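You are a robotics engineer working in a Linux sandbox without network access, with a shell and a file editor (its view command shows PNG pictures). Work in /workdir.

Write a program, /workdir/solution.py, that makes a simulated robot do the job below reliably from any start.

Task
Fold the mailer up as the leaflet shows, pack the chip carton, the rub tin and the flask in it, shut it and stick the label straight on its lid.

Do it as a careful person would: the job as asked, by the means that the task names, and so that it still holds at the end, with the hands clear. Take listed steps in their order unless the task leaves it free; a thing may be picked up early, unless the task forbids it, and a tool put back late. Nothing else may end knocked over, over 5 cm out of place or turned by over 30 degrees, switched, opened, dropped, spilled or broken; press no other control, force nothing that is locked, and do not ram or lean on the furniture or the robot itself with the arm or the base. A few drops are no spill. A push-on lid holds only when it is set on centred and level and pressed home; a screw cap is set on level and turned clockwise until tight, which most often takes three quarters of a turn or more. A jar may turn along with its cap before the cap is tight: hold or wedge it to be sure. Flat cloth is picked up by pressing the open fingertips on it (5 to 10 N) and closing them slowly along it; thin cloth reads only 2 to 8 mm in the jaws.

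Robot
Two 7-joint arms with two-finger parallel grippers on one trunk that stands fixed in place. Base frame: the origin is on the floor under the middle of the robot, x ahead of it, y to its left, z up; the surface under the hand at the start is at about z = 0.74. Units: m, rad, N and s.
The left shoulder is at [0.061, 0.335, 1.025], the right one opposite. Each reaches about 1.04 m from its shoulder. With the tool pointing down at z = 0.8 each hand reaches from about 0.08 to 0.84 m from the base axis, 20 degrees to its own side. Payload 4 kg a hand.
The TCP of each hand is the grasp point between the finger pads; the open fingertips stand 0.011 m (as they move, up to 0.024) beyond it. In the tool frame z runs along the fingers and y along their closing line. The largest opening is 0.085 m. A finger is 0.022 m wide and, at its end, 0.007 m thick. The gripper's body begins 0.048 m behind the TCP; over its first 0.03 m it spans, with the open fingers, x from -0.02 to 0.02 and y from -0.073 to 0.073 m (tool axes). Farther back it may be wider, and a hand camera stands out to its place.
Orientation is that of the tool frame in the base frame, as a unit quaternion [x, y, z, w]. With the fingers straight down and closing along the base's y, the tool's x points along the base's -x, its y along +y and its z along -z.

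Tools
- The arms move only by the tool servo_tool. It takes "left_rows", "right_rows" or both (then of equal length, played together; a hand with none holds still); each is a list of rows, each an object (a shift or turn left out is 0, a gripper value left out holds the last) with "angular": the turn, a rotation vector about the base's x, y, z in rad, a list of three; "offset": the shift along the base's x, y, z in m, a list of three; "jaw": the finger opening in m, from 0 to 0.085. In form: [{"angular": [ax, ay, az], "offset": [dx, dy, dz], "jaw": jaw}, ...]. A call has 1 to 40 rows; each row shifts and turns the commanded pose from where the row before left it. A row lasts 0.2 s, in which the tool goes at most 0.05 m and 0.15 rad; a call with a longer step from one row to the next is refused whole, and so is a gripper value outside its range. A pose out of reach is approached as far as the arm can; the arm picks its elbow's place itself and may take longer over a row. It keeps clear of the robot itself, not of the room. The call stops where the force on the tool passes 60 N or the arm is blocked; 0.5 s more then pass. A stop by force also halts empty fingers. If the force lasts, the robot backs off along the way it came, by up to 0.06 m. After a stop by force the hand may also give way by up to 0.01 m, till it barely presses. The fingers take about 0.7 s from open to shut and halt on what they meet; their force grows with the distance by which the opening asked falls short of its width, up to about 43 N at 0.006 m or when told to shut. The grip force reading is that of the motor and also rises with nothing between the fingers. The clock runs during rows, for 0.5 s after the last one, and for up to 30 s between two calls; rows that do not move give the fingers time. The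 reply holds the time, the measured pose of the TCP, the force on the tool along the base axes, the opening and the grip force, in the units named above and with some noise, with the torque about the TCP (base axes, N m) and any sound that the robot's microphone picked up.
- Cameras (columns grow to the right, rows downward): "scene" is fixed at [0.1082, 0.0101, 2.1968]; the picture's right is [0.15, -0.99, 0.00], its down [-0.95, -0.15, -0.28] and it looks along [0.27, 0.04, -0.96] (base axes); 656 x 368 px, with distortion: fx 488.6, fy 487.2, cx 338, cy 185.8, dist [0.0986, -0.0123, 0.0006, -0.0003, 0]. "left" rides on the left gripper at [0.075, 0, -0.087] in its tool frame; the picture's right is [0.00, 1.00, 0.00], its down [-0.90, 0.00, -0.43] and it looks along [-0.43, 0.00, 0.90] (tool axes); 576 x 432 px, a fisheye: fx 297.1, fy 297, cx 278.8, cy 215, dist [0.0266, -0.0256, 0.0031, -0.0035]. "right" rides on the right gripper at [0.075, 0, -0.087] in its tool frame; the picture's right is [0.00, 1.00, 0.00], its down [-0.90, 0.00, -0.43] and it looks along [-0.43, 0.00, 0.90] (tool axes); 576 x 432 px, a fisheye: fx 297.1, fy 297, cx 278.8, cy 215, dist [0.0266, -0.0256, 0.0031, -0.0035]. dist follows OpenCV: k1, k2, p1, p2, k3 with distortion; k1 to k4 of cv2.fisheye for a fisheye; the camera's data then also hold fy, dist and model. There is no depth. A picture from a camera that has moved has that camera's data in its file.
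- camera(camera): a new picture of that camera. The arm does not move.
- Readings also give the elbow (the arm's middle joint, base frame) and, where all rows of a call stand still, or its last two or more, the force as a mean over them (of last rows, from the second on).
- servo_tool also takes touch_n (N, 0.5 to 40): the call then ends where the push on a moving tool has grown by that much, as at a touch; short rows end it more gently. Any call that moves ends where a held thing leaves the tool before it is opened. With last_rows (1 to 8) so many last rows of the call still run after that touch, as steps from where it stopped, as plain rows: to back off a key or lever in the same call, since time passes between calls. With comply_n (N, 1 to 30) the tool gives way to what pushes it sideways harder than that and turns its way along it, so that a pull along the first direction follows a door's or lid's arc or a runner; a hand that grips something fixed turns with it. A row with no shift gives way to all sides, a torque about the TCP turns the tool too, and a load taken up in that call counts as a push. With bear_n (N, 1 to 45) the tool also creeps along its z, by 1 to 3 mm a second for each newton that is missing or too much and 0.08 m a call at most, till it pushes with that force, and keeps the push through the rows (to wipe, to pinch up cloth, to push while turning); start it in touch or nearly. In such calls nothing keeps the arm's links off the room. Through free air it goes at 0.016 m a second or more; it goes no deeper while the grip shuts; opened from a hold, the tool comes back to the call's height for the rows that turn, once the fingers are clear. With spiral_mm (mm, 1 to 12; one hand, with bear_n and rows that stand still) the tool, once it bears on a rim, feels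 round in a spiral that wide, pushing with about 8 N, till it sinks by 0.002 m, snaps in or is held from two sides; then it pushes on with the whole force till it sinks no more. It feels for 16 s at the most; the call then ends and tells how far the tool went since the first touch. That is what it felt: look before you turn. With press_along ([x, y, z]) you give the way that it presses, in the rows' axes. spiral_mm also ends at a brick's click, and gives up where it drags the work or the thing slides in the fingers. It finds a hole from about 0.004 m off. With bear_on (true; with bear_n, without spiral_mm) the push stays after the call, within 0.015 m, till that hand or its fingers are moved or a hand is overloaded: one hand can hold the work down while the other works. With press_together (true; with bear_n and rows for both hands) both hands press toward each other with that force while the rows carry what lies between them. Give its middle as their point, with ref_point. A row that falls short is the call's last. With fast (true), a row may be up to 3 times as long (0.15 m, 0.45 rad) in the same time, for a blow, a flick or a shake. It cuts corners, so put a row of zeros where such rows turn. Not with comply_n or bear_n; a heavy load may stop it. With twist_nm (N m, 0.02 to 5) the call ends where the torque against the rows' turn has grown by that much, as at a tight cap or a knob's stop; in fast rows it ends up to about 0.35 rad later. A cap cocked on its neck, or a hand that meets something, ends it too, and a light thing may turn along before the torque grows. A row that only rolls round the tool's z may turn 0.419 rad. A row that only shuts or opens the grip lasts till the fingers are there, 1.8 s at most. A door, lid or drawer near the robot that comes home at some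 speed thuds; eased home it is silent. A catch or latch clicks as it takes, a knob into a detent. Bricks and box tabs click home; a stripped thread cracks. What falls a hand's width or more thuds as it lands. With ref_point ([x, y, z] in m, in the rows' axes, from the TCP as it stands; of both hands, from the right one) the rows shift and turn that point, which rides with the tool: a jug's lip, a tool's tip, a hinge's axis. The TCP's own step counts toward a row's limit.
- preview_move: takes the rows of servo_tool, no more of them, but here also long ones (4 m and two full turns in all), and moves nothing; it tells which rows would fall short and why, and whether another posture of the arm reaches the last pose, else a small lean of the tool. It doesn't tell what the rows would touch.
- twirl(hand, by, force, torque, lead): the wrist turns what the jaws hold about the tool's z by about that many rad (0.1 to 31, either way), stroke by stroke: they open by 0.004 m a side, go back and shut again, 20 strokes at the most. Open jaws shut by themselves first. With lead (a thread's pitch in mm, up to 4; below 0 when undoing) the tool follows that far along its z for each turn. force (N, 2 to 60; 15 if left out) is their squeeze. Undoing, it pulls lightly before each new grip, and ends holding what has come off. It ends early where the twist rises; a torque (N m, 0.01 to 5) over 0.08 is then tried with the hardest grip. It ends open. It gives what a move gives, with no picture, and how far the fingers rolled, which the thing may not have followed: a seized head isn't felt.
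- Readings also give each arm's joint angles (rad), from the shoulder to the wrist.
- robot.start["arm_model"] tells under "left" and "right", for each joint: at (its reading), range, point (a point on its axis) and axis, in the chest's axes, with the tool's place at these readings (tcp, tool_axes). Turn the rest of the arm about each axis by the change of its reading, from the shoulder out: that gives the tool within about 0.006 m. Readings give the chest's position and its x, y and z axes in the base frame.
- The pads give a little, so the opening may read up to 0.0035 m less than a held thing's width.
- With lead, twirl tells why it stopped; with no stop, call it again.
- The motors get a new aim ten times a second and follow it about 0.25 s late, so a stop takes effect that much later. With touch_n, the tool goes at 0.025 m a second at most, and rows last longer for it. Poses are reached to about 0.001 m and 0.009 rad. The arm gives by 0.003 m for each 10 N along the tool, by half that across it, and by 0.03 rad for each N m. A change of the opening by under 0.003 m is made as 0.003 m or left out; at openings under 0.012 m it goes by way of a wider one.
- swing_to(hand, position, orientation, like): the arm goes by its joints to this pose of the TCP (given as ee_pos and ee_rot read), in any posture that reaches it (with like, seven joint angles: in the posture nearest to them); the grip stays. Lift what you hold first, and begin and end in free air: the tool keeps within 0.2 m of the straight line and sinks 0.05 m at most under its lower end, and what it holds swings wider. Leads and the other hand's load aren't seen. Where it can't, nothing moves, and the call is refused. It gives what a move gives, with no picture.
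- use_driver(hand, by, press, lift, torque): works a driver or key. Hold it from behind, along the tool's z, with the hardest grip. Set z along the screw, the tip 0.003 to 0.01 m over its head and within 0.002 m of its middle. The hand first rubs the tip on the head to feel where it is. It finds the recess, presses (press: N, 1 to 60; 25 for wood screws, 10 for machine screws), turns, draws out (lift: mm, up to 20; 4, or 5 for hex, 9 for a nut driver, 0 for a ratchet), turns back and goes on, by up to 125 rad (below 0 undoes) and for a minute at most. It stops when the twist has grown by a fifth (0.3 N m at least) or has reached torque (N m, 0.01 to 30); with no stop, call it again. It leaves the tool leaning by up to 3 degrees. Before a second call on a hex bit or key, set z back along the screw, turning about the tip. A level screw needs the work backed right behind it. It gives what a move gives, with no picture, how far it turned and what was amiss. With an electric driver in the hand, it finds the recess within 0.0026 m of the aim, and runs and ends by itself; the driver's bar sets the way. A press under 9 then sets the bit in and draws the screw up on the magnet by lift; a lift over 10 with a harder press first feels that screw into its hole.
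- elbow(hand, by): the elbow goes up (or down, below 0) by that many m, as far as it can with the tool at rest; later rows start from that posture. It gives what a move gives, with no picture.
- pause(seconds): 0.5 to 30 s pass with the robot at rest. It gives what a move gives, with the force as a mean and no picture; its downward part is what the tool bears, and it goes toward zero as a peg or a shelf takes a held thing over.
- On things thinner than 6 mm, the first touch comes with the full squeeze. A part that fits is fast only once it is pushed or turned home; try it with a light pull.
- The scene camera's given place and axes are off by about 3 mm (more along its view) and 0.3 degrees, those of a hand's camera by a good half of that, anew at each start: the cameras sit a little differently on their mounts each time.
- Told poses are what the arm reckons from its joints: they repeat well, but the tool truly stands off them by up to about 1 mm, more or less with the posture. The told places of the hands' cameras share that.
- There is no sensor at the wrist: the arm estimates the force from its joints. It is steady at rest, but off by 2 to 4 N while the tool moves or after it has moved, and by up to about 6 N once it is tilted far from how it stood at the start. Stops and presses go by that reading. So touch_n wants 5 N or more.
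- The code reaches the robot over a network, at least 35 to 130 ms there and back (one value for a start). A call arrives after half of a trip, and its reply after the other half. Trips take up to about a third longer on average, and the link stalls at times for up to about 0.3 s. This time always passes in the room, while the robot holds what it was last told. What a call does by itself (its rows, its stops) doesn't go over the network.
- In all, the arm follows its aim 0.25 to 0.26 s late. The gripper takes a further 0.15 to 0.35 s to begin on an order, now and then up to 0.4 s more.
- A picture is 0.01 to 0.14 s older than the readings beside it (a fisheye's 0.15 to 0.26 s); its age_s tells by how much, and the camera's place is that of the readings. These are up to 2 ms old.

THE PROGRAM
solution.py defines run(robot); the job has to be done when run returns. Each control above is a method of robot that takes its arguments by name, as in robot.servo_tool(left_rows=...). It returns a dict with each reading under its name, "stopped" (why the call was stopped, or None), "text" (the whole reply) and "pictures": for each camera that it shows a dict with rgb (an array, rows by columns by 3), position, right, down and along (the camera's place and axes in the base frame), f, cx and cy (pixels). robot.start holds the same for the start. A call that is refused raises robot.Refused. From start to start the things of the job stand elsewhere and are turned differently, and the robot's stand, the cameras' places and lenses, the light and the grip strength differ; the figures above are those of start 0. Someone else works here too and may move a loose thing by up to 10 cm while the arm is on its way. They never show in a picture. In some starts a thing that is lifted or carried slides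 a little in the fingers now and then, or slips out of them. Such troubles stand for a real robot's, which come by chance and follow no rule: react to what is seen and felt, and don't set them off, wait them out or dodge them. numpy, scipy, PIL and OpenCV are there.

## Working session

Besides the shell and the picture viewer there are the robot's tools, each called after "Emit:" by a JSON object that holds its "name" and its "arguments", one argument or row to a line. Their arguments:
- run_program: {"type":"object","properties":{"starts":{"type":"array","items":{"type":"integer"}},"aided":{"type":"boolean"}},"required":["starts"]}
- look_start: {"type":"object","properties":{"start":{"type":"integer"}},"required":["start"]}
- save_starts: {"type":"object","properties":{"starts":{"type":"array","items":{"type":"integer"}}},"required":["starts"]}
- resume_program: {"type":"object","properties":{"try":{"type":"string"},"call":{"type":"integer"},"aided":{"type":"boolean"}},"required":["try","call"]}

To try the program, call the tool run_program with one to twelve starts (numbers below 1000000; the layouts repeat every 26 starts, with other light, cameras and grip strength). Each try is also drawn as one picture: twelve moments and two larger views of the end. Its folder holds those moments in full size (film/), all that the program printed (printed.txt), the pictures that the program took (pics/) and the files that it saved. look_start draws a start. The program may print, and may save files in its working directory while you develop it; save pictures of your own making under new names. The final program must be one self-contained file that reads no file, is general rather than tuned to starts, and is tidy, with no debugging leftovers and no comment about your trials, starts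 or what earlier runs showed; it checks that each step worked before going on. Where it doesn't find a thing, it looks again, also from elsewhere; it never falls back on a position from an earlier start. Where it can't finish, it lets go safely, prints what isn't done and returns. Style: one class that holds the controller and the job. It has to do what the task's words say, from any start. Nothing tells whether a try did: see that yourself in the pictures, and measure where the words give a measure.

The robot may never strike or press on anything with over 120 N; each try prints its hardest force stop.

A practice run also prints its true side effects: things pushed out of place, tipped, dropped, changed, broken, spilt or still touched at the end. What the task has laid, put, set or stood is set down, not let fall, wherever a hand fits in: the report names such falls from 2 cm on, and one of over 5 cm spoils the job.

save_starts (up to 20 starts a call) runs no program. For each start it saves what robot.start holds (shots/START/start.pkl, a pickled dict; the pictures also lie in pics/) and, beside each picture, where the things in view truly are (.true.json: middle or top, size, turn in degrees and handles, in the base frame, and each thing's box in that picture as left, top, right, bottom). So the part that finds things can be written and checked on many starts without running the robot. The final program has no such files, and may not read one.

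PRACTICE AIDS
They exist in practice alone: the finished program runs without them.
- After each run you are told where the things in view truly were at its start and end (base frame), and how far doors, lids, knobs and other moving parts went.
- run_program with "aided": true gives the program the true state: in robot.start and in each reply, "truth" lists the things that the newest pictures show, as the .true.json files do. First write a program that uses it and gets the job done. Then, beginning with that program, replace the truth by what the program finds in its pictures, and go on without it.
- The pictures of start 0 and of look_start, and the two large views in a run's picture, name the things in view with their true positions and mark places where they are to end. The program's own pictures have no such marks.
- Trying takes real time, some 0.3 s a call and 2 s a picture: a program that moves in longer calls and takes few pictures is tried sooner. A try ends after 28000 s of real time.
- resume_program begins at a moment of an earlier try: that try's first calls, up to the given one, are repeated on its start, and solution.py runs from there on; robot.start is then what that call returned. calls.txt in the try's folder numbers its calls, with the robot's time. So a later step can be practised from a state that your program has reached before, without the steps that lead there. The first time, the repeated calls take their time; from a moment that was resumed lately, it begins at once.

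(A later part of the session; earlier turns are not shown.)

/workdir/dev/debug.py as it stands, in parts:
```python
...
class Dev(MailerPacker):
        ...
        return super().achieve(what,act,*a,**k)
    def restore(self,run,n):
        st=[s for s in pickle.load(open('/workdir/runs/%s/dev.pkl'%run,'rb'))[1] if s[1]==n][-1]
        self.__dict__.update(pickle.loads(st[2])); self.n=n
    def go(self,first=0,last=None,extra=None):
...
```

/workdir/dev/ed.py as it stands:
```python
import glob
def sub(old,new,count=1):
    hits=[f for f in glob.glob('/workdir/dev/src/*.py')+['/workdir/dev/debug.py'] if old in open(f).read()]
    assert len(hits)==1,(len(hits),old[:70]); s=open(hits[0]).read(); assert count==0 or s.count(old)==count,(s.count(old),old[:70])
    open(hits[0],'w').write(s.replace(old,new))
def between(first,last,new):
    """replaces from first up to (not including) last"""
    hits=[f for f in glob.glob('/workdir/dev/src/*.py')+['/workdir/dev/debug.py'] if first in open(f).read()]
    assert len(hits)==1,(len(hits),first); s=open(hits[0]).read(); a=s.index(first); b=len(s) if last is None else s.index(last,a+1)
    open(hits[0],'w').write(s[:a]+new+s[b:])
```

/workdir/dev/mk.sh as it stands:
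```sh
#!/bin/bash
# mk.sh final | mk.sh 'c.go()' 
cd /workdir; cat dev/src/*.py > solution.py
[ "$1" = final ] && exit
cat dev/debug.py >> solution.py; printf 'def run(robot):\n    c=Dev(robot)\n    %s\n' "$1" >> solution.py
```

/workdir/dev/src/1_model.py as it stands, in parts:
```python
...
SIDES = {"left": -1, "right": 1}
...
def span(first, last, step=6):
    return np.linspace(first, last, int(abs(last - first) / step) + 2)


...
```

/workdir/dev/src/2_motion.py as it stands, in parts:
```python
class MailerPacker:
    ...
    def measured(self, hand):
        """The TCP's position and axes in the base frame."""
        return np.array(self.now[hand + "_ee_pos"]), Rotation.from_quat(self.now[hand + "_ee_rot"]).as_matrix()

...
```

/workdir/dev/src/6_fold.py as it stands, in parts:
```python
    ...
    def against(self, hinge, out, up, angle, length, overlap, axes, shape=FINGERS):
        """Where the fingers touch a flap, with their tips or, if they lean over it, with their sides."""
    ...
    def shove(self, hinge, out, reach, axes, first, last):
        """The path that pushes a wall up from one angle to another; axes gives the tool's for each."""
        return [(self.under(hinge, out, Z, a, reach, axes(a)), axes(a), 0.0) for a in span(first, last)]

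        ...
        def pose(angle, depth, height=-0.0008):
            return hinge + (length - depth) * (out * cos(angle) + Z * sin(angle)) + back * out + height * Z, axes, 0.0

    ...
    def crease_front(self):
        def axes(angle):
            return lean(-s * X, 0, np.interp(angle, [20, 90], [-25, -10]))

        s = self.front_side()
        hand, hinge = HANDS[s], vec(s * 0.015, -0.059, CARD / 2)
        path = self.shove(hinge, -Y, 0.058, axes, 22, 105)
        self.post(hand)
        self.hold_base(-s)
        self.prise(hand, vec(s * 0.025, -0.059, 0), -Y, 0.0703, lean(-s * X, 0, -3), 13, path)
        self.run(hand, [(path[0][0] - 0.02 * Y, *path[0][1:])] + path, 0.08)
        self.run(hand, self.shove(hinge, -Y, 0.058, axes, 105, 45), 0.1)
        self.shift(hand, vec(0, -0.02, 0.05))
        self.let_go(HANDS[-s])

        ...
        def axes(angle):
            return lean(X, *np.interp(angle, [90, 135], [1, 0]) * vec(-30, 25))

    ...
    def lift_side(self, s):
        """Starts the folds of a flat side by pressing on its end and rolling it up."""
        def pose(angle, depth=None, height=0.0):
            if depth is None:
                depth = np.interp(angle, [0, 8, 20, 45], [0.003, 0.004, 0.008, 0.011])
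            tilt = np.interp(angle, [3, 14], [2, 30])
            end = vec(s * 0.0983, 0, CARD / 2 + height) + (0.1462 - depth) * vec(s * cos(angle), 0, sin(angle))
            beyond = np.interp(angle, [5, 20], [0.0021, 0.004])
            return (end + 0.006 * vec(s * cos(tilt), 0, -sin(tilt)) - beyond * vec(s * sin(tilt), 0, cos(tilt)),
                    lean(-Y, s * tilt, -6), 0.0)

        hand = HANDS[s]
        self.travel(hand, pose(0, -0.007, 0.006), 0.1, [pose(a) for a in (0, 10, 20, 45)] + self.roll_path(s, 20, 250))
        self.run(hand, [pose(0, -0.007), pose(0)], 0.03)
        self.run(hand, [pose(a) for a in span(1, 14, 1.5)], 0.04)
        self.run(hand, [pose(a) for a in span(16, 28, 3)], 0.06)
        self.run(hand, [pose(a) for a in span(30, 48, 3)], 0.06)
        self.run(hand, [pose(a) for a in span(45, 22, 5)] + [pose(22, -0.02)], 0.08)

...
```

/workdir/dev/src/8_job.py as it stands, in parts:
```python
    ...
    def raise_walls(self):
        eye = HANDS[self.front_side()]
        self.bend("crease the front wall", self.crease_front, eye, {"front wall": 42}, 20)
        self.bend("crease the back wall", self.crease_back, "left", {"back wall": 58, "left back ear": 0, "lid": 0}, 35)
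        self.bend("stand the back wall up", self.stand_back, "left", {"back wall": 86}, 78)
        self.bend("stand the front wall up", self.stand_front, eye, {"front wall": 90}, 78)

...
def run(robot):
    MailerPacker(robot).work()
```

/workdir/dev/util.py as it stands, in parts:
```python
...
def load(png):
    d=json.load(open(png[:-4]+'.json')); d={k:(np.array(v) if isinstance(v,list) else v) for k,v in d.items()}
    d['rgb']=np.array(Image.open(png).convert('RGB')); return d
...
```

```bash
cd /workdir; dev/S -r 057_start0 39 80; echo; dev/S -r 057_start17 40 60
```

```text
39 91s travel<press l(-30,35,8) F(2,-1,1)
  FIT watch [41] 449,60,-90 err (0.0,0.4,0.4) share 0.98  0.1s
42 94s press<hold_base l(-30,35,4) F(-3,-6,24)
43 94s bear<press l(-30,35,4) F(1,1,28)
44 95s bear<press l(-30,35,4) F(1,1,33)
45 102s travel<prise r(26,-144,6) F(1,-1,-1)
46 103s prise<crease_front r(25,-135,0) F(1,-5,3)
47 104s prise<crease_front r(24,-135,0) F(2,-10,4)
48 104s prise<crease_front r(25,-134,0) F(3,-13,4)
49 107s prise<crease_front r(26,-118,43) F(5,-14,5)  | fw=38 mailer(450,59,741,-89,0)
50 109s prise<crease_front r(26,-144,31) F(1,-1,0)  | fw=16
51 111s crease_front<act l(-32,36,5) F(-1,-1,4) r(15,-129,13) F(1,-1,-0) !! stopped in row 7 (left hand): the force on the tool passed its limit at 60 N (the readings are from after the  | mailer(455,60,741,-88,0)
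TROUBLE stopped in row 7 (left hand): the force on the tool passed its limit at 60 N (the readings are from after the stop); the commanded pose is now the measured one
52 112s let_go<recover l(-32,37,54) F(0,-1,1)
53 114s let_go<recover r(15,-130,14) F(2,-0,-1) o26.9  | mailer(464,60,744,-88,1)
54 115s let_go<recover r(14,-154,69) F(0,-1,-1) o26.9
55 123s travel<post l(-291,-17,201) F(1,1,0)
56 127s rise<travel r(419,-33,301) F(-0,-2,-2) o26.9
57 133s travel<post*swing_to r(419,-33,300) F(0,-1,-1) o26.9
58 135s travel<post r(139,-22,200) F(1,-1,-1)
  FIT look [60, 62] 464,60,-88 err (0.3,-0.1,-0.3) share 0.97 fw=15/15 0.2s
== crease the front wall @62 137.5s
63 146s travel<post r(287,-29,200) F(1,-0,-1)
64 147s travel<post r(290,-28,200) F(1,-2,0)
65 156s travel<press l(-30,35,9) F(1,-1,0)
  FIT watch [67] 464,61,-88 err (-0.6,0.3,-0.3) share 0.97  0.1s
68 158s press<hold_base l(-30,36,5) F(-2,-5,20)  | mailer(464,60,741,-88,0)
69 158s bear<press l(-30,36,4) F(-1,0,29)
70 159s bear<press l(-30,36,4) F(-0,3,32)
71 166s travel<prise r(25,-141,6) F(1,-2,0)
72 167s prise<crease_front r(25,-139,0) F(2,-11,4)
73 168s prise<crease_front r(25,-139,0) F(3,-14,5)
74 171s prise<crease_front r(26,-115,44) F(2,-4,-2)  | fw=50
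75 173s prise<crease_front r(26,-144,31) F(1,-0,-1)  | fw=22
76 178s crease_front<act r(16,-55,60) F(1,-4,-1)  | fw=103
77 180s crease_front<act r(16,-110,33) F(1,-1,0)  | fw=51
78 182s crease_front<act r(16,-130,82) F(2,-1,0)
79 183s let_go<crease_front l(-31,36,55) F(0,-1,1)
80 191s travel<post l(-292,-12,200) F(1,-1,-0)

40 97s travel<post l(-291,-17,200) F(1,1,0)
41 100s rise<travel r(392,-31,300) F(-1,-0,1)
42 110s travel<press*swing_to r(391,-30,300) F(-1,-1,1)
43 114s travel<press r(30,35,8) F(1,-1,-1)
  FIT watch [45] 448,31,-90 err (-1.2,-0.5,0.3) share 0.99  0.1s
46 116s press<hold_base r(30,36,4) F(5,-7,19)
47 117s bear<press r(30,35,3) F(2,1,26)
48 118s bear<press r(30,36,3) F(3,-0,32)
49 124s travel<prise l(-26,-143,6) F(-1,1,0)
50 126s prise<crease_front l(-25,-135,-1) F(0,-2,-0)
51 127s prise<crease_front l(-25,-134,-1) F(0,-9,0)
52 127s prise<crease_front l(-26,-134,-1) F(0,-10,1)
53 128s prise<crease_front l(-26,-133,-1) F(-0,-11,2)
54 131s prise<crease_front l(-27,-118,43) F(-3,-13,2)  | fw=38
55 133s prise<crease_front l(-25,-144,31) F(1,1,-1)  | fw=16
56 138s crease_front<act l(-15,-53,65) F(-2,-3,10)  | fw=98 mailer(453,31,741,-91,0)
57 141s crease_front<act l(-15,-117,36) F(-5,-12,12)  | fw=38
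58 142s crease_front<act l(-15,-132,83) F(-1,2,-2)
59 144s let_go<crease_front r(31,38,53) F(-0,1,-2)
60 152s travel<post r(291,-22,201) F(-1,0,1)
```

```bash
cd /workdir; grep -n "def " dev/ops.py | tr '\n' ' '; echo; sed -n '/def prise/,/def stand_back/p' dev/ops.py | head -70
```

```text
2:def onface(hinge,out,up,angle,reach,R,shape=SHUT,gap=0.0015): 7:def prise(c,h,hinge,out,length,R,push,to=44,top=0.1): 9:    def P(a,press): return (hinge+(length-press)*(out*cosd(a)+Z*sind(a))+back*out+z0*Z,R,0.0) 20:def shove_path(hinge,out,reach,R,a0,a1): 23:def overfold(c,h,hinge,out,R,a0,goal=161): 35:def front1(c): 44:def back1(c): 50:    def P(a,d,j=0.03): return (hinge+0.054*e(a)-0.0015*e(a+90)-d*e(55)+e(145)*j/2,R,j) 58:    def G(th,ep): return (H+ear(th,ep)@rel,ear(th,ep)@R0,0.0) 73:def front2(c): 81:def against(hinge,out,up,angle,length,overlap,R,shape=SHUT): 89:def handle_pose(s,jaw=0.0): return (vec(s*0.05,-0.0605,0.044),lean(s*X,s*20,-2),jaw) 90:def handle(c,s): 94:def unhandle(c,s): 97:def back_ear_path(s,a0,a1): 101:def front_ear_path(s,a0,a1): 105:def ears(c,s,to=158): 116:def fork(hinge,out,up,angle,length,overlap,R,toward,jaw): 120:def chain_angles(t): 122:def chain_path(s,t0,t1): 132:def lift_chain(c,s): 134:    def P(a,press=None,dz=0): 144:def roll_chain(c,s): 151:def clamp(s,k,jaw,z=0.059,ask=None): 155:def seat(c,s): 161:def carry(c,h,C,yaw): 165:def pack(c,name,level): 178:def tuck_pose(s,T,jaw=0.0,out=0.0,lid=0.0): 181:def pinch_tuck(c,s): 185:def wing_path(s,a0,a1): 189:def wing(c,s): 194:def roll_tuck(c,s): 200:def roof(L,T,rf=0.044,rb=0.04): 204:def straddle(s,front,k,jaw): 207:def tuck_path(s,t0,t1): 214:def both(s,f,b): 216:def shut(c,s): 228:def label_grip(phi,slope,edge,back=0.0,jaw=0.0,tilt=0.0): 233:def setframe(c,t): 235:def take_label(c,phi): 
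def prise(c,h,hinge,out,length,R,push,to=44,top=0.1):
    back=(SHUT[SHUT[:,2]==0]@R.T@-out).max()
    def P(a,press): return (hinge+(length-press)*(out*cosd(a)+Z*sind(a))+back*out+z0*Z,R,0.0)
    z0=0.006; c.travel(h,P(0,-0.006),top); c.sync(h); zero=c.force(h)
    z0=-0.0008; press=0.003
    c.run(h,[P(0,-0.006),P(0,press)],0.03,'press')
    for _ in range(4):
        lack=push-(c.force(h)-zero)@out
        if lack<1.5: break
        press+=min(0.004,lack/2200); c.run(h,[P(0,press)],0.03,'press')
    c.run(h,[P(a,press) for a in span(2,to,4)],0.04,'prise')
    c.run(h,[P(a,press) for a in span(to,to/2,5)]+[P(to/2,-0.014)],0.06,'off')

def shove_path(hinge,out,reach,R,a0,a1):
    return [(onface(hinge,out,Z,a,reach,R(a)),R(a),0.0) for a in span(a0,a1)]

def overfold(c,h,hinge,out,R,a0,goal=161):
    c.run(h,shove_path(hinge,out,0.06,R,a0,158),0.08,'shove'); a=158; marks=np.arange(130,181)
    for _ in range(12):
        heights=[onface(hinge,out,Z,m,0.06,R(m))[2] for m in marks]
        now=np.interp(-c.tip(h)[2],-np.array(heights),marks); log('   at %.1f'%now)
        if now>goal-1: break
        if a-now<10 and a<goal+9:
            a=min(goal+9,a+max(1.5,11-(a-now))); c.run(h,shove_path(hinge,out,0.06,R,a,a),0.03,'more')
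        else: c.pause(1,h)
    c.run(h,shove_path(hinge,out,0.06,R,goal+2,goal+2),0.03,'less'); c.pause(2,h)
    c.run(h,shove_path(hinge,out,0.06,R,goal,84),0.08,'back')

def front1(c):
    c.hold('right',0.03,0.035,lean(-Y,0,12),vec(0,4,32))
    hinge=vec(-0.015,-0.059,0.0)
    prise(c,'left',hinge-0.01*X,-Y,0.0703,lean(X,0,-3),13)
    R=lambda a: lean(X,0,np.interp(a,[20,90],[-25,-10]))
    path=shove_path(hinge+0.0015*Z,-Y,0.058,R,22,105)
    c.run('left',[(path[0][0]-0.02*Y,)+path[0][1:]]+path,0.08,'shove')
    c.run('left',shove_path(hinge+0.0015*Z,-Y,0.058,R,105,45),0.1,'back')

def back1(c):
    h='left'; c.frame()
    prise(c,h,vec(-0.095,0.092,0),-X,0.054,lean(Y,-3,0),9)
    ear=lambda th,ep: turn(X,th)@turn(Y,ep)
    R0=tool(X*cosd(28)-Y*sind(28),Y); R=ear(0,55)@R0
    hinge=vec(-0.095,0.088,0.0015); e=lambda a: -X*cosd(a)+Z*sind(a)
    def P(a,d,j=0.03): return (hinge+0.054*e(a)-0.0015*e(a+90)-d*e(55)+e(145)*j/2,R,j)
    a=P(16,0.003)
    c.travel(h,(a[0]-0.012*X+0.03*Z,R,0.03),0)
    c.run(h,[(a[0]-0.012*X,R,0.03),a]+[P(16+39*t,0.003+0.025*t) for t in np.linspace(0,1,7)[1:]],0.06,'grab')
    c.run(h,[P(55,0.028,0.003)[:2]+(0.0,)],0.03,'pinch')
    c.unhold('right')
    c.hold('right',0.195,0.0,lean(X,10,0),vec(0,-3,34),top=0.06)
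    H=vec(-0.095,0.059,0.0015); rel=ear(0,55).T@(c.here(h)[0]-H)
    def G(th,ep): return (H+ear(th,ep)@rel,ear(th,ep)@R0,0.0)
    ep=lambda th: np.interp(th,[20,85],[55,0])
    c.run(h,[G(t,ep(t)) for t in np.arange(5,126,5)],0.08,'stroke',spin=0.6)
    c.pause(2,h)
    c.run(h,[G(t,0) for t in np.arange(120,64,-5)],0.06,'back',spin=0.6)
    c.grip(h,0.03)
    c.shift(h,-c.here(h)[1][:,2]*0.07,tag='up')
    hinge=vec(0.01,0.059,0.0015)
    R=lambda a: lean(X,*np.interp(a,[90,135],[1,0])*vec(-30,25))
    path=shove_path(hinge,Y,0.06,R,65,160); a=path[0]
    c.run(h,[(a[0]+0.06*Y-0.2*X,)+a[1:],(a[0]+0.06*Y,)+a[1:]],tag='behind')
    overfold(c,h,hinge,Y,R,65)
    p,R,j=c.here(h)
    c.run(h,[(p+0.03*Y,R,j),(p+0.03*Y-0.22*X,R,j),(vec(-0.24,-0.1,0.11),lean(X),j)],tag='away')

def front2(c):
    h='left'; hinge=vec(0.02,-0.059,0.0015); c.pic('scene'); c.frame()
    R=lambda a: lean(X,-10,np.interp(a,[50,90,130],[-20,-15,-10]))
    path=shove_path(hinge,-Y,0.06,R,35,160)
```

```bash
cd /workdir; dev/S -r 057_start0 204 266; echo; dev/S -r 057_start17 186 202;  dev/S -r 057_start17 240 256
```

```text
204 452s travel<lift_side l(-258,-0,5) F(0,1,0)
205 453s lift_side<roll_side l(-251,0,1) F(-5,0,7)
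206 456s lift_side<roll_side l(-241,1,30) F(-5,-2,-0)  | liw=9 low=3 lwt=10 mailer(450,57,742,-90,0)
207 457s lift_side<roll_side l(-224,1,60) F(-4,0,1)  | liw=15 low=7 lwt=24
208 459s lift_side<roll_side l(-192,0,95) F(0,-1,-2)  | liw=-2 low=0 lwt=6 mailer(449,60,742,-90,0)
209 462s lift_side<roll_side l(-257,0,56) F(-0,-1,-2)
210 463s roll_side<act l(-260,0,11) F(0,-2,-0)
211 468s roll_side<act l(-59,0,123) F(1,-0,-1)
212 472s roll_side<act l(-72,0,77) F(0,0,-1) o72.4
213 475s roll_side<act l(-74,1,44) F(1,-1,-0) o54.2
214 477s roll_side<act l(-90,0,29) F(0,1,1) o36.0
215 480s roll_side<act l(-94,4,21) F(0,1,0) o11.5  | lbe=89
216 481s roll_side<act l(-95,4,22) F(1,1,-0) o3.2
217 483s roll_side<act l(-94,4,17) F(1,-5,32) o3.2  | bw=86 fw=90 lbe=91 lfe=91
218 484s roll_side<act l(-94,4,17) F(2,-1,11) o3.2
219 486s roll_side<act l(-95,4,19) F(0,1,2) o24.8  | fw=88 lbe=85 lfe=89
220 487s roll_side<act l(-95,4,103) F(1,1,-1) o24.8
221 495s travel<post l(-137,-21,194) F(2,1,1)  | bw=84
222 497s travel<post l(-140,-22,198) F(1,0,-2)
  FIT look [224] 449,121,-90 err (-61.2,-0.7,-0.1) share 0.00 fw=128/88 bw=77/84 l=-2/0 lfe=92/89 lbe=92/85 low=54/0 lwt=163/6 liw=97/-2 0.5s
  FIT look [224] 449,60,-90 err (0.3,-1.0,-0.5) share 0.96 fw=128/88 bw=86/84 l=-1/0 lfe=92/89 lbe=92/85 low=0/0 lwt=2/6 liw=2/-2 0.2s
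== roll the left side over @224 497.8s
225 508s travel<lift_side l(-252,-2,105) F(1,0,0)
226 509s travel<lift_side l(-260,-1,3) F(-0,2,-1)
227 510s lift_side<roll_side l(-253,2,1) F(-8,2,5)  | mailer(449,57,742,-90,0)
228 513s lift_side<roll_side l(-240,1,30) F(-2,-1,-0)  | liw=9 lwt=21
229 515s lift_side<roll_side l(-224,1,60) F(-5,-1,-0)  | liw=14 low=5 lwt=29
230 517s lift_side<roll_side l(-192,1,95) F(-0,-1,-2)  | liw=-1 low=0 lwt=8 mailer(449,60,742,-90,0)
231 519s lift_side<roll_side l(-256,1,58) F(-0,-1,-2)
232 520s roll_side<act l(-260,1,12) F(-0,-1,-1)
233 526s roll_side<act l(-59,1,123) F(0,-0,1)
234 529s roll_side<act l(-72,1,77) F(-0,1,0) o69.6
235 532s roll_side<act l(-73,2,44) F(1,2,-1) o54.2
236 534s roll_side<act l(-90,2,29) F(0,1,2) o36.4
237 536s roll_side<act l(-93,5,22) F(1,1,0) o11.9  | lbe=89
238 538s roll_side<act l(-95,6,23) F(1,0,0) o3.2
239 539s roll_side<act l(-92,5,18) F(-3,-8,33) o3.2  | bw=88 fw=91 lbe=92 lfe=92
240 540s roll_side<act l(-94,5,18) F(-0,-4,12) o2.8
241 542s roll_side<act l(-93,4,19) F(0,0,-1) o24.8  | fw=88 lbe=85 lfe=89
242 543s roll_side<act l(-95,5,104) F(1,2,0) o24.8
243 552s travel<post l(-135,-18,200) F(1,1,-0)  | bw=85
244 554s travel<post l(-140,-22,200) F(1,-0,0)
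  FIT look [246] 449,68,-90 err (-8.4,-1.1,-0.5) share 0.71 fw=129/88 bw=88/85 l=-1/0 lfe=92/89 lbe=92/85 low=7/0 lwt=250/9 liw=109/-1 0.7s
  FIT look [246] 449,59,-91 err (0.6,-1.1,-0.5) share 0.95 fw=128/88 bw=86/85 l=-1/0 lfe=92/89 lbe=92/85 low=0/0 lwt=3/9 liw=5/-1 0.3s
== roll the left side over @246 554.8s
247 565s travel<lift_side l(-251,-0,107) F(1,-0,0)
248 567s travel<lift_side l(-260,1,4) F(0,-0,1)
249 568s lift_side<roll_side l(-255,2,1) F(-7,0,7)
250 570s lift_side<roll_side l(-241,1,29) F(-1,-2,-0)  | liw=7 low=4 lwt=21
251 572s lift_side<roll_side l(-225,1,59) F(-1,-2,-2)  | liw=10 low=13 lwt=26
252 574s lift_side<roll_side l(-194,1,95) F(-1,-0,-2)  | low=32
253 576s lift_side<roll_side l(-257,1,57) F(0,-1,-2)  | liw=1 low=11 lwt=11
254 578s roll_side<act l(-262,1,11) F(-1,-1,-1)
255 583s roll_side<act l(-62,2,123) F(-2,-0,1)  | lbe=90 liw=12 low=90 lwt=29
256 586s roll_side<act l(-73,2,77) F(2,-1,0) o69.6  | lwt=73
257 589s roll_side<act l(-75,2,44) F(2,1,2) o54.9  | liw=33 low=88 lwt=91
258 591s roll_side<act l(-91,1,29) F(1,2,2) o36.4  | liw=68
259 594s roll_side<act l(-96,5,21) F(-1,-0,0) o11.5  | liw=102 low=90 lwt=78
260 596s roll_side<act l(-96,5,21) F(1,-1,-1) o9.1
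261 598s roll_side<act l(-96,5,21) F(-3,-9,39) o9.1
262 598s roll_side<act l(-96,5,21) F(0,-5,17) o9.1
263 600s roll_side<act l(-96,5,21) F(-0,-0,-1) o25.2
264 601s roll_side<act l(-97,5,103) F(2,-1,-0) o25.2
265 611s travel<post l(-137,-18,199) F(1,-0,1)
266 613s travel<post l(-142,-22,199) F(2,-0,-0)
  FIT look [268] 449,59,-90 err (0.9,-0.5,0.1) share 0.89 fw=129/88 bw=86/84 l=-2/0 lfe=97/90 lbe=92/90 low=89/90 lwt=82/79 liw=98/100 0.3s

186 434s travel<lift_side l(-257,1,5) F(-0,0,-0)
187 435s lift_side<roll_side l(-250,2,1) F(-6,-0,6)
188 438s lift_side<roll_side l(-239,2,30) F(-5,1,1)  | liw=9 low=4 lwt=9
189 439s lift_side<roll_side l(-223,2,61) F(-4,3,1)  | liw=15 low=13 lwt=16
190 442s lift_side<roll_side l(-192,1,96) F(-4,1,1)  | low=27 lwt=28
191 444s lift_side<roll_side l(-255,2,57) F(-1,2,0)  | liw=1 low=8 lwt=10
192 445s roll_side<act l(-260,1,12) F(-2,0,1)
193 451s roll_side<act l(-59,1,123) F(-3,1,2)  | lbe=90 lfe=90 liw=12 low=90 lwt=29
194 454s roll_side<act l(-71,1,77) F(-1,1,3) o69.9  | lwt=73
195 456s roll_side<act l(-73,1,44) F(0,1,2) o54.7  | bw=84 liw=35 lwt=88
196 459s roll_side<act l(-89,1,29) F(2,1,-0) o36.5  | liw=68 lwt=91
197 462s roll_side<act l(-93,5,23) F(2,0,4) o13.7  | liw=108 lwt=69
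198 464s roll_side<act l(-94,5,22) F(3,0,2) o9.1  | liw=111
199 466s roll_side<act l(-93,6,16) F(-0,-4,28) o9.1 !! heard: click, click | bw=86 liw=99 lwt=81
200 467s roll_side<act l(-93,6,16) F(3,-0,6) o9.1
201 469s roll_side<act l(-93,6,16) F(1,1,-0) o25.3
202 470s roll_side<act l(-95,4,103) F(-0,0,-1) o25.3
240 577s travel<lift_side r(257,-2,5) F(0,-0,1)
241 578s lift_side<roll_side r(250,-0,1) F(6,-1,6)
242 581s lift_side<roll_side l(-52,-59,42) F(-6,0,-0) o2.9 r(241,0,30) F(6,0,2)  | riw=11 row=2 rwt=11
243 583s lift_side<roll_side r(224,-0,60) F(2,-1,2)  | riw=16 row=5 rwt=28
244 585s lift_side<roll_side l(-50,-59,42) F(-1,1,-1) o2.9 r(192,-0,96) F(-0,-2,2)  | riw=0 row=-1 rwt=7
245 588s lift_side<roll_side r(256,-2,57) F(-1,-1,2)
246 589s roll_side<act r(260,-2,12) F(-0,-1,2)
247 594s roll_side<act r(58,-1,123) F(1,-1,2)
248 598s roll_side<act r(71,-1,77) F(-0,-1,1) o72.0
249 601s roll_side<act r(73,-1,44) F(0,-0,1) o54.3
250 604s roll_side<act r(90,-1,30) F(-0,0,0) o35.9
251 606s roll_side<act r(93,3,21) F(1,-1,0) o11.6
252 608s roll_side<act r(95,3,22) F(-2,-1,2) o2.9  | rbe=90
253 609s roll_side<act r(92,3,18) F(2,-5,27) o3.6  | bw=91 rbe=93 rfe=93
254 610s roll_side<act r(94,3,18) F(-0,-3,10) o3.2  | rbe=91 rfe=91
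255 612s roll_side<act r(94,3,19) F(0,0,1) o24.9  | rbe=88
256 614s roll_side<act r(95,3,103) F(-2,0,-1) o24.9
```

```bash
cd /workdir; dev/S -r 057_start17 417 484 | grep -v FIT; sed -n '/def roll_tuck/,/def label_grip/p' dev/ops.py
```

```text
417 924s travel<post r(288,-19,201) F(-1,-0,0)
418 925s travel<post r(291,-19,201) F(-0,-1,-1)
419 928s travel<hold_tuck l(-104,62,255) F(-1,2,3) o50.3
422 930s hold_tuck<fold_tuck l(-52,62,226) F(-3,2,2) o50.3
423 932s hold_tuck<fold_tuck l(-51,62,227) F(-0,2,2) o20.3
424 933s hold_tuck<fold_tuck l(-51,62,226) F(-1,2,2) o3.2
425 937s fold_tuck<act l(-52,24,176) F(-2,4,8) o3.2  | flask(560,100,784,2,1) l=12 mailer(569,99,742,-90,1) tin(561,101,768,0,1) t=91
427 946s fold_tuck<act l(-52,29,210) F(-3,4,3) o2.9  | flask(549,100,783,2,1) l=6 mailer(556,99,742,-90,1) tin(549,101,767,0,1) t=47
428 947s let_go<fold_tuck l(-52,29,210) F(-3,3,3) o30.0  | l=2
429 948s let_go<fold_tuck l(-105,6,226) F(-1,4,5) o30.0
430 953s travel<post l(-142,-17,200) F(0,2,-1)
434 955s look<close_lid  | carton(550,100,751,0,0)
== shut the lid @434 955.0s
435 958s travel<shut l(-1,65,252) F(1,-1,-0)
438 964s shut<act l(-0,-9,148) F(0,3,12)  | l=18 t=54
439 967s shut<act l(-0,-22,129) F(-1,4,13) o80.4  | carton(545,100,751,0,0) flask(546,101,783,2,0) l=30 mailer(550,99,741,-90,0) tin(544,101,767,1,0) t=60
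440 969s shut<act l(-0,-19,120) F(-3,2,16) o73.5  | l=34 t=71
441 972s shut<act l(-0,-27,109) F(-2,-2,20) o74.5  | l=43 t=69
442 974s shut<act l(0,-43,111) F(-6,-2,33)  | l=48 t=49
443 976s shut<act l(1,-43,115) F(-6,8,54)  | l=45
444 977s shut<act l(2,-40,116) F(-1,-1,6) !! stopped in row 1 (left hand): the force on the tool passed its limit at 60 N (the readings are from after the  | carton(538,99,751,0,0) flask(543,99,783,2,0) l=39 mailer(543,98,741,-90,0) tin(540,99,767,1,0) t=60
TROUBLE stopped in row 1 (left hand): the force on the tool passed its limit at 60 N (the readings are from after the stop); the commanded pose is now the measured one
445 978s let_go<recover l(1,-42,116) F(-2,-0,6)
446 979s let_go<recover l(0,-57,172) F(1,0,-2)  | carton(526,101,751,1,0) flask(531,101,783,4,0) l=25 mailer(531,100,741,-88,0) tin(528,101,767,2,0) t=52
447 981s travel<post l(-140,-22,197) F(1,1,-1)  | l=18
== shut the lid @451 983.7s
452 988s travel<shut l(0,10,206) F(-1,1,-2)
455 991s shut<act l(0,-13,140) F(0,-0,0)  | l=40 t=68
456 993s shut<act l(-1,-27,115) F(-1,-1,0) o59.7  | carton(532,103,751,0,0) flask(537,103,783,2,0) l=53 mailer(538,103,741,-90,0) tin(534,103,767,1,0) t=82
457 996s shut<act l(-0,-24,106) F(0,-1,2) o48.5  | carton(547,102,751,0,0) flask(554,102,783,2,0) l=62 mailer(555,102,741,-90,0) tin(550,102,767,0,0) t=75
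458 998s shut<act l(-1,-27,94) F(1,0,3) o48.1  | l=69 t=72
459 1000s shut<act l(-0,-55,87) F(1,3,1)  | carton(550,102,751,0,0) flask(557,102,783,3,0) l=79 mailer(558,102,741,-90,0) t=52
460 1002s shut<act l(-1,-54,78) F(-0,1,8)  | fw=90 l=86 t=43
461 1003s shut<act l(-1,-53,76) F(-0,1,11)  | t=41
462 1004s shut<act l(-1,-58,80) F(1,-0,-2)
463 1006s shut<act l(-0,-58,140) F(1,-0,-1)  | l=55
464 1009s travel<post l(-140,-20,200) F(1,1,-2)  | l=52
== shut the lid @468 1011.0s
469 1015s travel<shut l(-0,-15,210) F(1,-0,-0)
472 1020s shut<act l(-1,-14,139) F(1,1,-0)
473 1022s shut<act l(-1,-28,114) F(0,-0,-0) o60.8  | carton(555,102,751,0,0) flask(562,102,783,3,0) l=65 mailer(563,102,741,-90,0) tin(557,102,767,1,0) t=53
474 1025s shut<act l(-0,-24,106) F(-1,-1,1) o50.3  | carton(568,103,751,1,0) flask(575,104,783,4,0) l=71 mailer(577,103,741,-89,0) tin(571,103,767,2,0) t=56
475 1027s shut<act l(-1,-28,94) F(1,0,1) o50.3  | l=76
476 1029s shut<act l(-1,-55,86) F(1,2,1)  | l=79 t=52
477 1031s shut<act l(-1,-55,78) F(-2,1,8)  | flask(578,104,783,3,0) l=87 t=45
478 1032s shut<act l(-1,-53,76) F(-1,2,11)  | t=42
479 1033s shut<act l(-1,-58,80) F(0,1,0)
480 1035s shut<act l(-1,-59,140) F(0,-0,-1)  | l=55
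481 1037s travel<post l(-141,-19,200) F(2,0,-1)
END 1040s
def roll_tuck(c,s):
    h=HANDS[s]
    c.run(h,[tuck_pose(s,T) for T in span(0,106)],0.1,'roll'); c.pause(5,h)
    c.run(h,[tuck_pose(s,T) for T in span(106,55)],0.1,'unroll')
    c.grip(h,0.025); c.run(h,[tuck_pose(s,55,0.025,0.07)])

def roof(L,T,rf=0.044,rb=0.04):
    """points on the outside of the tuck and of the lid"""
    A=turn(X,L); B=turn(X,L+T); ridge=vec(0,0.06,0.0726)+A@(0.1145*Z)
    return ridge+B@vec(0,0.0015,rf), ridge+A@vec(0,0.0015,-rb)
def straddle(s,front,k,jaw):
    """front fingertip at a place, the wrist leaning back by k"""
    y=vec(0,cosd(k),-sind(k)); return (front+y*jaw/2,lean(s*X,0,k),jaw)
def tuck_path(s,t0,t1):
    path=[]
    for T in span(t0,t1,3):
        L=np.interp(T,[40,49,60,72,85,100,113],[0,0,25,40,49,53,55]); f,b=roof(L,T); d=b-f
        k=min(np.degrees(np.arctan2(-d[2],d[1])),np.interp(T,[50,72],[-18,8]))
        path.append(straddle(s,f,k,min(0.085,np.linalg.norm(d)+np.interp(T,[70,85],[0.02,0]))))
    return path
def both(s,f,b):
    d=b-f; return straddle(s,f,np.degrees(np.arctan2(-d[2],d[1])),np.linalg.norm(d))
def shut(c,s):
    h=HANDS[s]; path=tuck_path(s,40,113); p,R,j=path[0]
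    c.travel(h,(p+0.02*Z,R,j),0.25,path)
    c.run(h,tuck_path(s,40,72),0.06,'tuck'); c.run(h,tuck_path(s,72,95),0.04,'tuck'); c.run(h,tuck_path(s,95,113),0.04,'tuck'); c.pic(h)
    c.run(h,[both(s,*roof(L,113)) for L in span(55,63,2)],0.03,'enter'); c.pic(h)
    path=[]; p,R,j0=c.here(h); k0=np.degrees(np.arctan2(-R[1,2],-R[2,2]))
    for L in span(63,90,2):
        b=roof(L,113)[1]; k=np.interp(L,[63,80],[k0,0]); jaw=np.interp(L,[63,76],[j0,0.085])
        path.append(straddle(s,b-vec(0,cosd(k),-sind(k))*jaw,k,jaw))
    c.run(h,path[:8],0.03,'shut'); c.run(h,path[8:],0.03,'shut'); c.shift(h,-0.004*Z,0.02,'press'); c.pic(h)
    c.shift(h,0.01*Z,0.02); c.shift(h,0.06*Z,0.05); c.pic(h)

def label_grip(phi,slope,edge,back=0.0,jaw=0.0,tilt=0.0):
```

View /workdir/runs/057_start17/film.png

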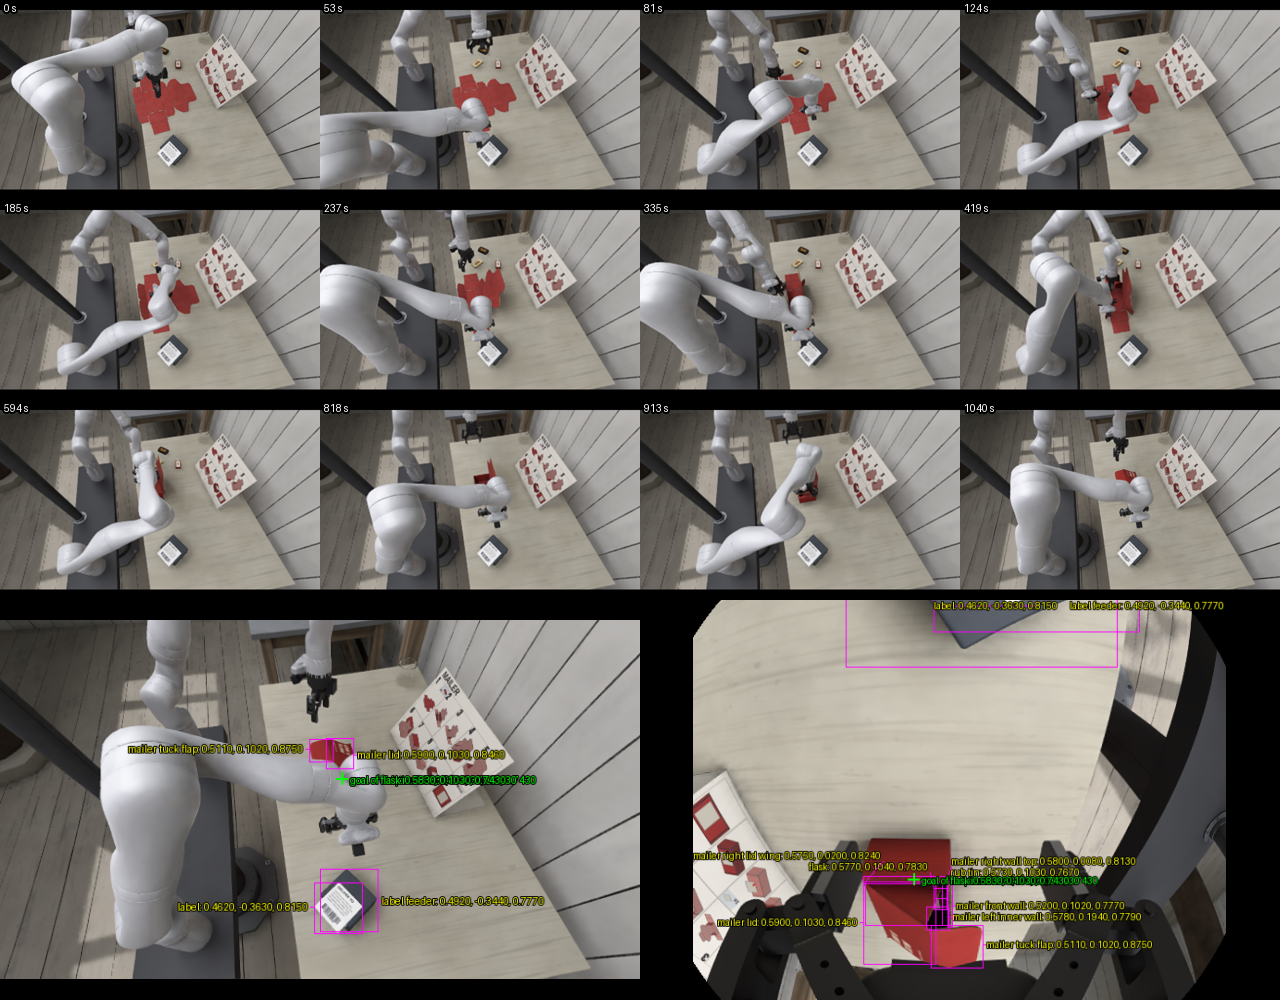

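```bash
cd /workdir; ls -t pics | head -30 | tr '\n' ' '; for r in 045 046 047; do cat runs/${r}_*/log.txt 2>/dev/null | tail -16 | cut -c1-170; echo; done | tail -36
```

```text
m.png a.png b.png tiles.png grip2.png grip.png all2.png all1.png all0.png 13 pic left fw=24 lbe=85 lfe=90? liw=-2 low=-42 lwt=-3 rbe=-28? rfe=-32 riw=76 row=8 rwt=33 M(185,-79,125) y2 t67
14 217s shut l(-1,-54,87) e(-1,0,0) F(1,2,-1) o85  | bw=62 low=-44 M(184,-79,125) y2 t68
15 220s shut l(-1,-57,74) e(-1,0,-0) F(1,2,0) o85  | M(185,-80,125) y2 t68
16 220s press l(-1,-57,70) e(-1,0,-0) F(1,1,1) o85  | M(185,-80,125) y2 t68
17 pic left bw=62 fw=23 lbe=85 lfe=90? liw=-2 low=-45 lwt=-3 rbe=-28? rfe=-32 riw=76 row=8 rwt=33? M(185,-80,125) y2 t68
18 222s  l(-0,-56,80) e(-0,1,-1) F(-1,1,-3) o85  | low=-43 M(185,-80,125) y2 t68
19 224s  l(-1,-57,139) e(-0,0,-1) F(-1,1,-3) o85  | bw=175 low=-29 rwt=31 M(184,-79,126) y1 t69
20 pic left bw=175 fw=22 lbe=85 lfe=90? low=-29 lwt=-2 rbe=-28? rfe=-32 riw=76 row=8 rwt=31 M(184,-79,125) y1 t69
21 227s pause l(-1,-57,139) e(-1,0,-1) F(-1,1,-3) o85  | M(184,-79,126) y1 t69
22 pic scene bw=175 fw=22 lbe=85 lfe=90 low=-29 lwt=-2 rbe=-28? rfe=-32 riw=76 row=8 rwt=31 M(184,-79,126) y1 t69

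1 pic scene bw=91 llw=100 low=90 lwt=82 rbe=90 riw=98 rlw=100 row=90 rwt=82 tf=50
2 pic left bw=91? fw=89 llw=100 low=90 lwt=82 rbe=90? rfe=90 riw=98 rlw=100 row=90 rwt=82 tf=50
3 540s travel r(271,-100,200) e(0,0,0) F(0,-2,2)  | liw=98
   q 0.7,0.3,0.6,1.8,-0.2,1.1,-1.6 sw-11
   cost 1.91, via rest 2.80 sw40
4 550s travel l(-14,62,269) e(-16,-13,36) F(1,0,0) o85  left hand out of reach, approached as far as the arm can: row 38 (row 38: joint 6, 7 at its end (1 is at the shoul
('left', [0.14, 1.255, -2.026, 0.635, 1.52, 2.049, 3.06])

5 548s tuck l(2,-12,140) e(2,1,1) F(1,2,1) o85  | l=28 tf=87
   resumed after: stopped in row 9 (left hand): the held thing left the tool; 
7 552s tuck l(1,-27,115) e(1,-1,1) F(1,1,1) o59  | l=45 tf=105 M(1,-7,0) y0 t0
8 554s tuck l(-0,-23,107) e(-0,-1,1) F(-1,1,3) o50 g5  | l=51 tf=114
9 pic left bw=91 fw=90 lfe=90? liw=98 llw=100 low=90? lwt=82 l=51 rfe=90 riw=98 rlw=100 row=90? rwt=82 tf=114
10 556s enter l(0,-26,95) e(-0,0,1) F(0,3,4) o50 g4  | l=60
11 pic left bw=91 fw=90 lfe=90 liw=98 llw=100 low=90? lwt=82 l=60 rfe=90? riw=98 rlw=100 row=90? rwt=82 tf=114
12 559s shut l(0,-54,87) e(0,0,1) F(1,3,2) o85  | l=73 tf=102
13 561s shut l(0,-57,75) e(0,-0,1) F(-0,0,2) o86  | l=88 tf=92 M(-0,-2,0) y0 t0
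14 562s press l(0,-57,72) e(0,-0,1) F(0,-0,2) o86  | l=91 tf=88 M(-0,-2,0) y0 t0
15 pic left bw=91? fw=89 lfe=90 liw=98? llw=100 low=90? lwt=82 l=91 rfe=90 riw=98 rlw=100 row=90? rwt=82 tf=88 M(-0,-2,0) y0 t0
16 563s  l(0,-57,81) e(0,-0,1) F(-1,-1,-3) o85  | M(-0,-2,0) y0 t0
17 565s  l(-0,-57,140) e(-0,-0,0) F(-0,-0,-2) o85  | M(-0,-2,0) y0 t0
18 pic left bw=91? fw=89 lfe=90 liw=98 llw=100 low=90? lwt=82 l=91 rfe=90? riw=98 rlw=100 row=90? rwt=82 tf=88 M(-0,-2,0) y0 t0
19 568s pause l(-0,-57,140) e(-0,-0,0) F(-1,-0,-2) o85  | M(-0,-2,0) y0 t0
20 pic scene bw=91 fw=89 lfe=90 liw=98 llw=100 low=90 lwt=82 l=91 rfe=90? riw=98 rlw=100 row=90 rwt=82 tf=88 M(-0,-2,0) y0 t0
```

```bash
cd /workdir/dev; python - <<'E'
from ed import *
sub("path = self.shove(hinge, -Y, 0.058, axes, 22, 105)","path = [(self.against(hinge, -Y, Z, a, 0.0708, 0.012, axes(a)), axes(a), 0.0) for a in span(10, 105)]")
sub('''        self.run(hand, [(path[0][0] - 0.02 * Y, *path[0][1:])] + path, 0.08)
        self.run(hand, self.shove(hinge, -Y, 0.058, axes, 105, 45), 0.1)
''','''        self.run(hand, [(path[0][0] - 0.012 * Y, *path[0][1:])] + path, 0.08)
        self.run(hand, path[:4:-1], 0.1)
''')
sub("depth = np.interp(angle, [0, 8, 20, 45], [0.003, 0.004, 0.008, 0.011])","depth = np.interp(angle, [0, 8, 18, 45], [0.003, 0.005, 0.01, 0.022])")
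sub("span(30, 48, 3)","span(30, 45, 3)")
sub("span(45, 22, 5)] + [pose(22, -0.02)]","span(42, 22, 5)] + [pose(22, -0.02)]")
sub('''"left", {"back wall": 86}, 78)''','''"left",
                  {"back wall": 95, "left back ear": -36, "right back ear": -36}, 78)''')
sub('''eye, {"front wall": 90}, 78)''','''eye,
                  {"front wall": 93, "left front ear": -36, "right front ear": -36}, 78)''')
sub('''{"back wall": 58, "left back ear": 0, "lid": 0}''','''{"back wall": 62, "left back ear": 9, "lid": 0}''')
sub('''{"front wall": 42}''','''{"front wall": 47}''')
sub('''    def restore(self,run,n):
        st=[s for s in pickle.load(open('/workdir/runs/%s/dev.pkl'%run,'rb'))[1] if s[1]==n][-1]
        self.__dict__.update(pickle.loads(st[2])); self.n=n''','''    def restore(self,run,n,at=None):
        st=[s for s in pickle.load(open('/workdir/runs/%s/dev.pkl'%run,'rb'))[1] if s[1]==n][-1]
        self.__dict__.update(pickle.loads(st[2])); self.n=at or n
        if at: self.aim={h:self.measured(h) for h in SIDES}''')
E
cd ..; dev/mk.sh 'c.restore("057_start0",246,260); c.jaw["left"]=0.0; c.task["left"]=None
    def x():
        c.shift("left",-0.019*Z,0.02); c.pause(3); c.pause(3); c.shift("left",-0.004*Z,0.02); c.pause(2); c.shift("left",0.013*Z,0.03)
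        for k in range(2): c.grip("left",0.0085); c.pause(1); c.shift("left",-0.006*Z,0.02)
    c.go(0,0,x)'
```

```text
(no output)
```

Emit:
{"name": "resume_program", "arguments": {
  "try": "057_start0",
  "call": 260,
  "aided": true
}}

```text
start 0: the program ran to its end; ended at 620 s after 12 calls; force stops 1, the hardest at 60 N; side effects: wm box is still touched; wm box front is still touched; wm box left side is still touched; wm box left roll is still touched; wm box left inner is still touched; picture: runs/058_start0/film.png
truly, at the start (base frame, m): mailer middle [0.407, 0.144, 0.741], turned -90.0 degrees; chip carton middle [0.7, 0.331, 0.748], turned 56.0 degrees; mailer inside top [0.411, 0.144, 0.743], turned -90.0 degrees; rub tin middle [0.433, 0.473, 0.748], turned -138.0 degrees; flask middle [0.624, 0.475, 0.748], turned 126.0 degrees; label middle [0.418, -0.3, 0.815], turned -84.0 degrees; mailer right outer wall middle [0.406, 0.01, 0.741], turned to -0.0 degrees (shut 90.0, open 0.0); mailer right front ear middle [0.313, 0.024, 0.741], turned to -0.0 degrees (shut 90.0, open 0.0); mailer right wall top middle [0.406, -0.028, 0.741], turned to 0.0 degrees (shut 90.0, open 0.0); mailer right inner wall middle [0.406, -0.067, 0.741], turned to 0.0 degrees (shut 90.0, open 0.0); mailer right back ear middle [0.5, 0.022, 0.741], turned to 0.0 degrees (shut 90.0, open 0.0); mailer front wall middle [0.313, 0.145, 0.741], turned to 0.0 degrees (shut 90.0, open 0.0); mailer back wall middle [0.502, 0.144, 0.741], turned to -0.0 degrees (shut 90.0, open 0.0); mailer right lid wing middle [0.594, 0.029, 0.741], turned to 0.0 degrees (shut 90.0, open 0.0); mailer left inner wall middle [0.409, 0.356, 0.741], turned to 0.0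 degrees (shut 90.0, open 0.0); mailer left wall top middle [0.409, 0.317, 0.741], turned to 0.0 degrees (shut 90.0, open 0.0)
truly, at the end (base frame, m): mailer middle [0.449, 0.061, 0.742], turned -90.0 degrees; chip carton middle [0.7, 0.331, 0.748], turned 56.0 degrees; mailer inside top [0.453, 0.061, 0.743], turned -90.0 degrees; rub tin middle [0.433, 0.473, 0.748], turned -138.0 degrees; flask middle [0.624, 0.475, 0.748], turned 126.0 degrees; label middle [0.418, -0.3, 0.815], turned -84.0 degrees; mailer left outer wall middle [0.449, 0.159, 0.777], turned to 89.7 degrees (shut 90.0, open 0.0); mailer left inner wall middle [0.449, 0.153, 0.778], turned to 96.7 degrees (shut 90.0, open 0.0); mailer left back ear middle [0.482, 0.156, 0.776], turned to 89.5 degrees (shut 90.0, open 0.0); mailer left front ear middle [0.415, 0.156, 0.776], turned to 89.5 degrees (shut 90.0, open 0.0); mailer left wall top middle [0.449, 0.156, 0.813], turned to 83.7 degrees (shut 90.0, open 0.0); mailer right front ear middle [0.375, -0.056, 0.776], turned to -34.1 degrees (shut 90.0, open 0.0); mailer front wall middle [0.389, 0.061, 0.777], turned to 88.2 degrees (shut 90.0, open 0.0); mailer back wall middle [0.509, 0.061, 0.778], turned to 88.2 degrees (shut 90.0, open 0.0); mailer right outer wall middle [0.449, -0.073, 0.743], turned to 0.2 degrees (shut 90.0, open 0.0); mailer left lid wing middle [0.511, 0.175, 0.87], turned to 1.0 degrees (shut 90.0, open 0.0)
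truly, parts that move: mailer right outer wall turns from 90 (shut) to 0 (open) degrees: -0 at the start, -0.6 to 0.3 on the way, 0.2 at the end; mailer right front ear turns from 90 (shut) to 0 (open) degrees: -0 at the start, -69.5 to -0 on the way, -34.1 at the end; mailer right wall top turns from 90 (shut) to 0 (open) degrees: 0 at the start, -0.9 to 0 on the way, -0.6 at the end; mailer right inner wall turns from 90 (shut) to 0 (open) degrees: 0 at the start, 0 to 1.1 on the way, 0.7 at the end; mailer right back ear turns from 90 (shut) to 0 (open) degrees: 0 at the start, -68.2 to 0.3 on the way, -35 at the end; mailer front wall turns from 90 (shut) to 0 (open) degrees: 0 at the start, 0 to 160.7 on the way, 88.2 at the end; mailer back wall turns from 90 (shut) to 0 (open) degrees: -0 at the start, -0 to 160.3 on the way, 88.2 at the end; mailer right lid wing turns from 90 (shut) to 0 (open) degrees: 0 at the start, 0 to 0.1 on the way, 0 at the end
```

```bash
/workdir/dev/L
```

```text
/workdir/runs/058_start0
261 598s x<work l(-96,5,21) F(-3,-9,38) o9.1  | lbe=90 liw=102 low=90 lwt=78
262 601s x<work !! heard: click, click | liw=100 lwt=80
264 605s x<work l(-95,6,20) F(-4,-10,46) o9.1  
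265 608s x<work  | liw=97 lwt=83
266 609s x<work l(-95,6,20) F(-0,-5,16) o9.1  
267 611s x<work l(-96,6,20) F(-1,1,0) o9.5  | bw=88
269 614s x<work l(-96,6,6) F(2,2,0) o9.5  
270 616s x<work l(-96,5,6) F(2,2,1) o9.5  
272 620s x<work l(-96,6,4) F(2,-0,11) o9.1  
END 620s
```

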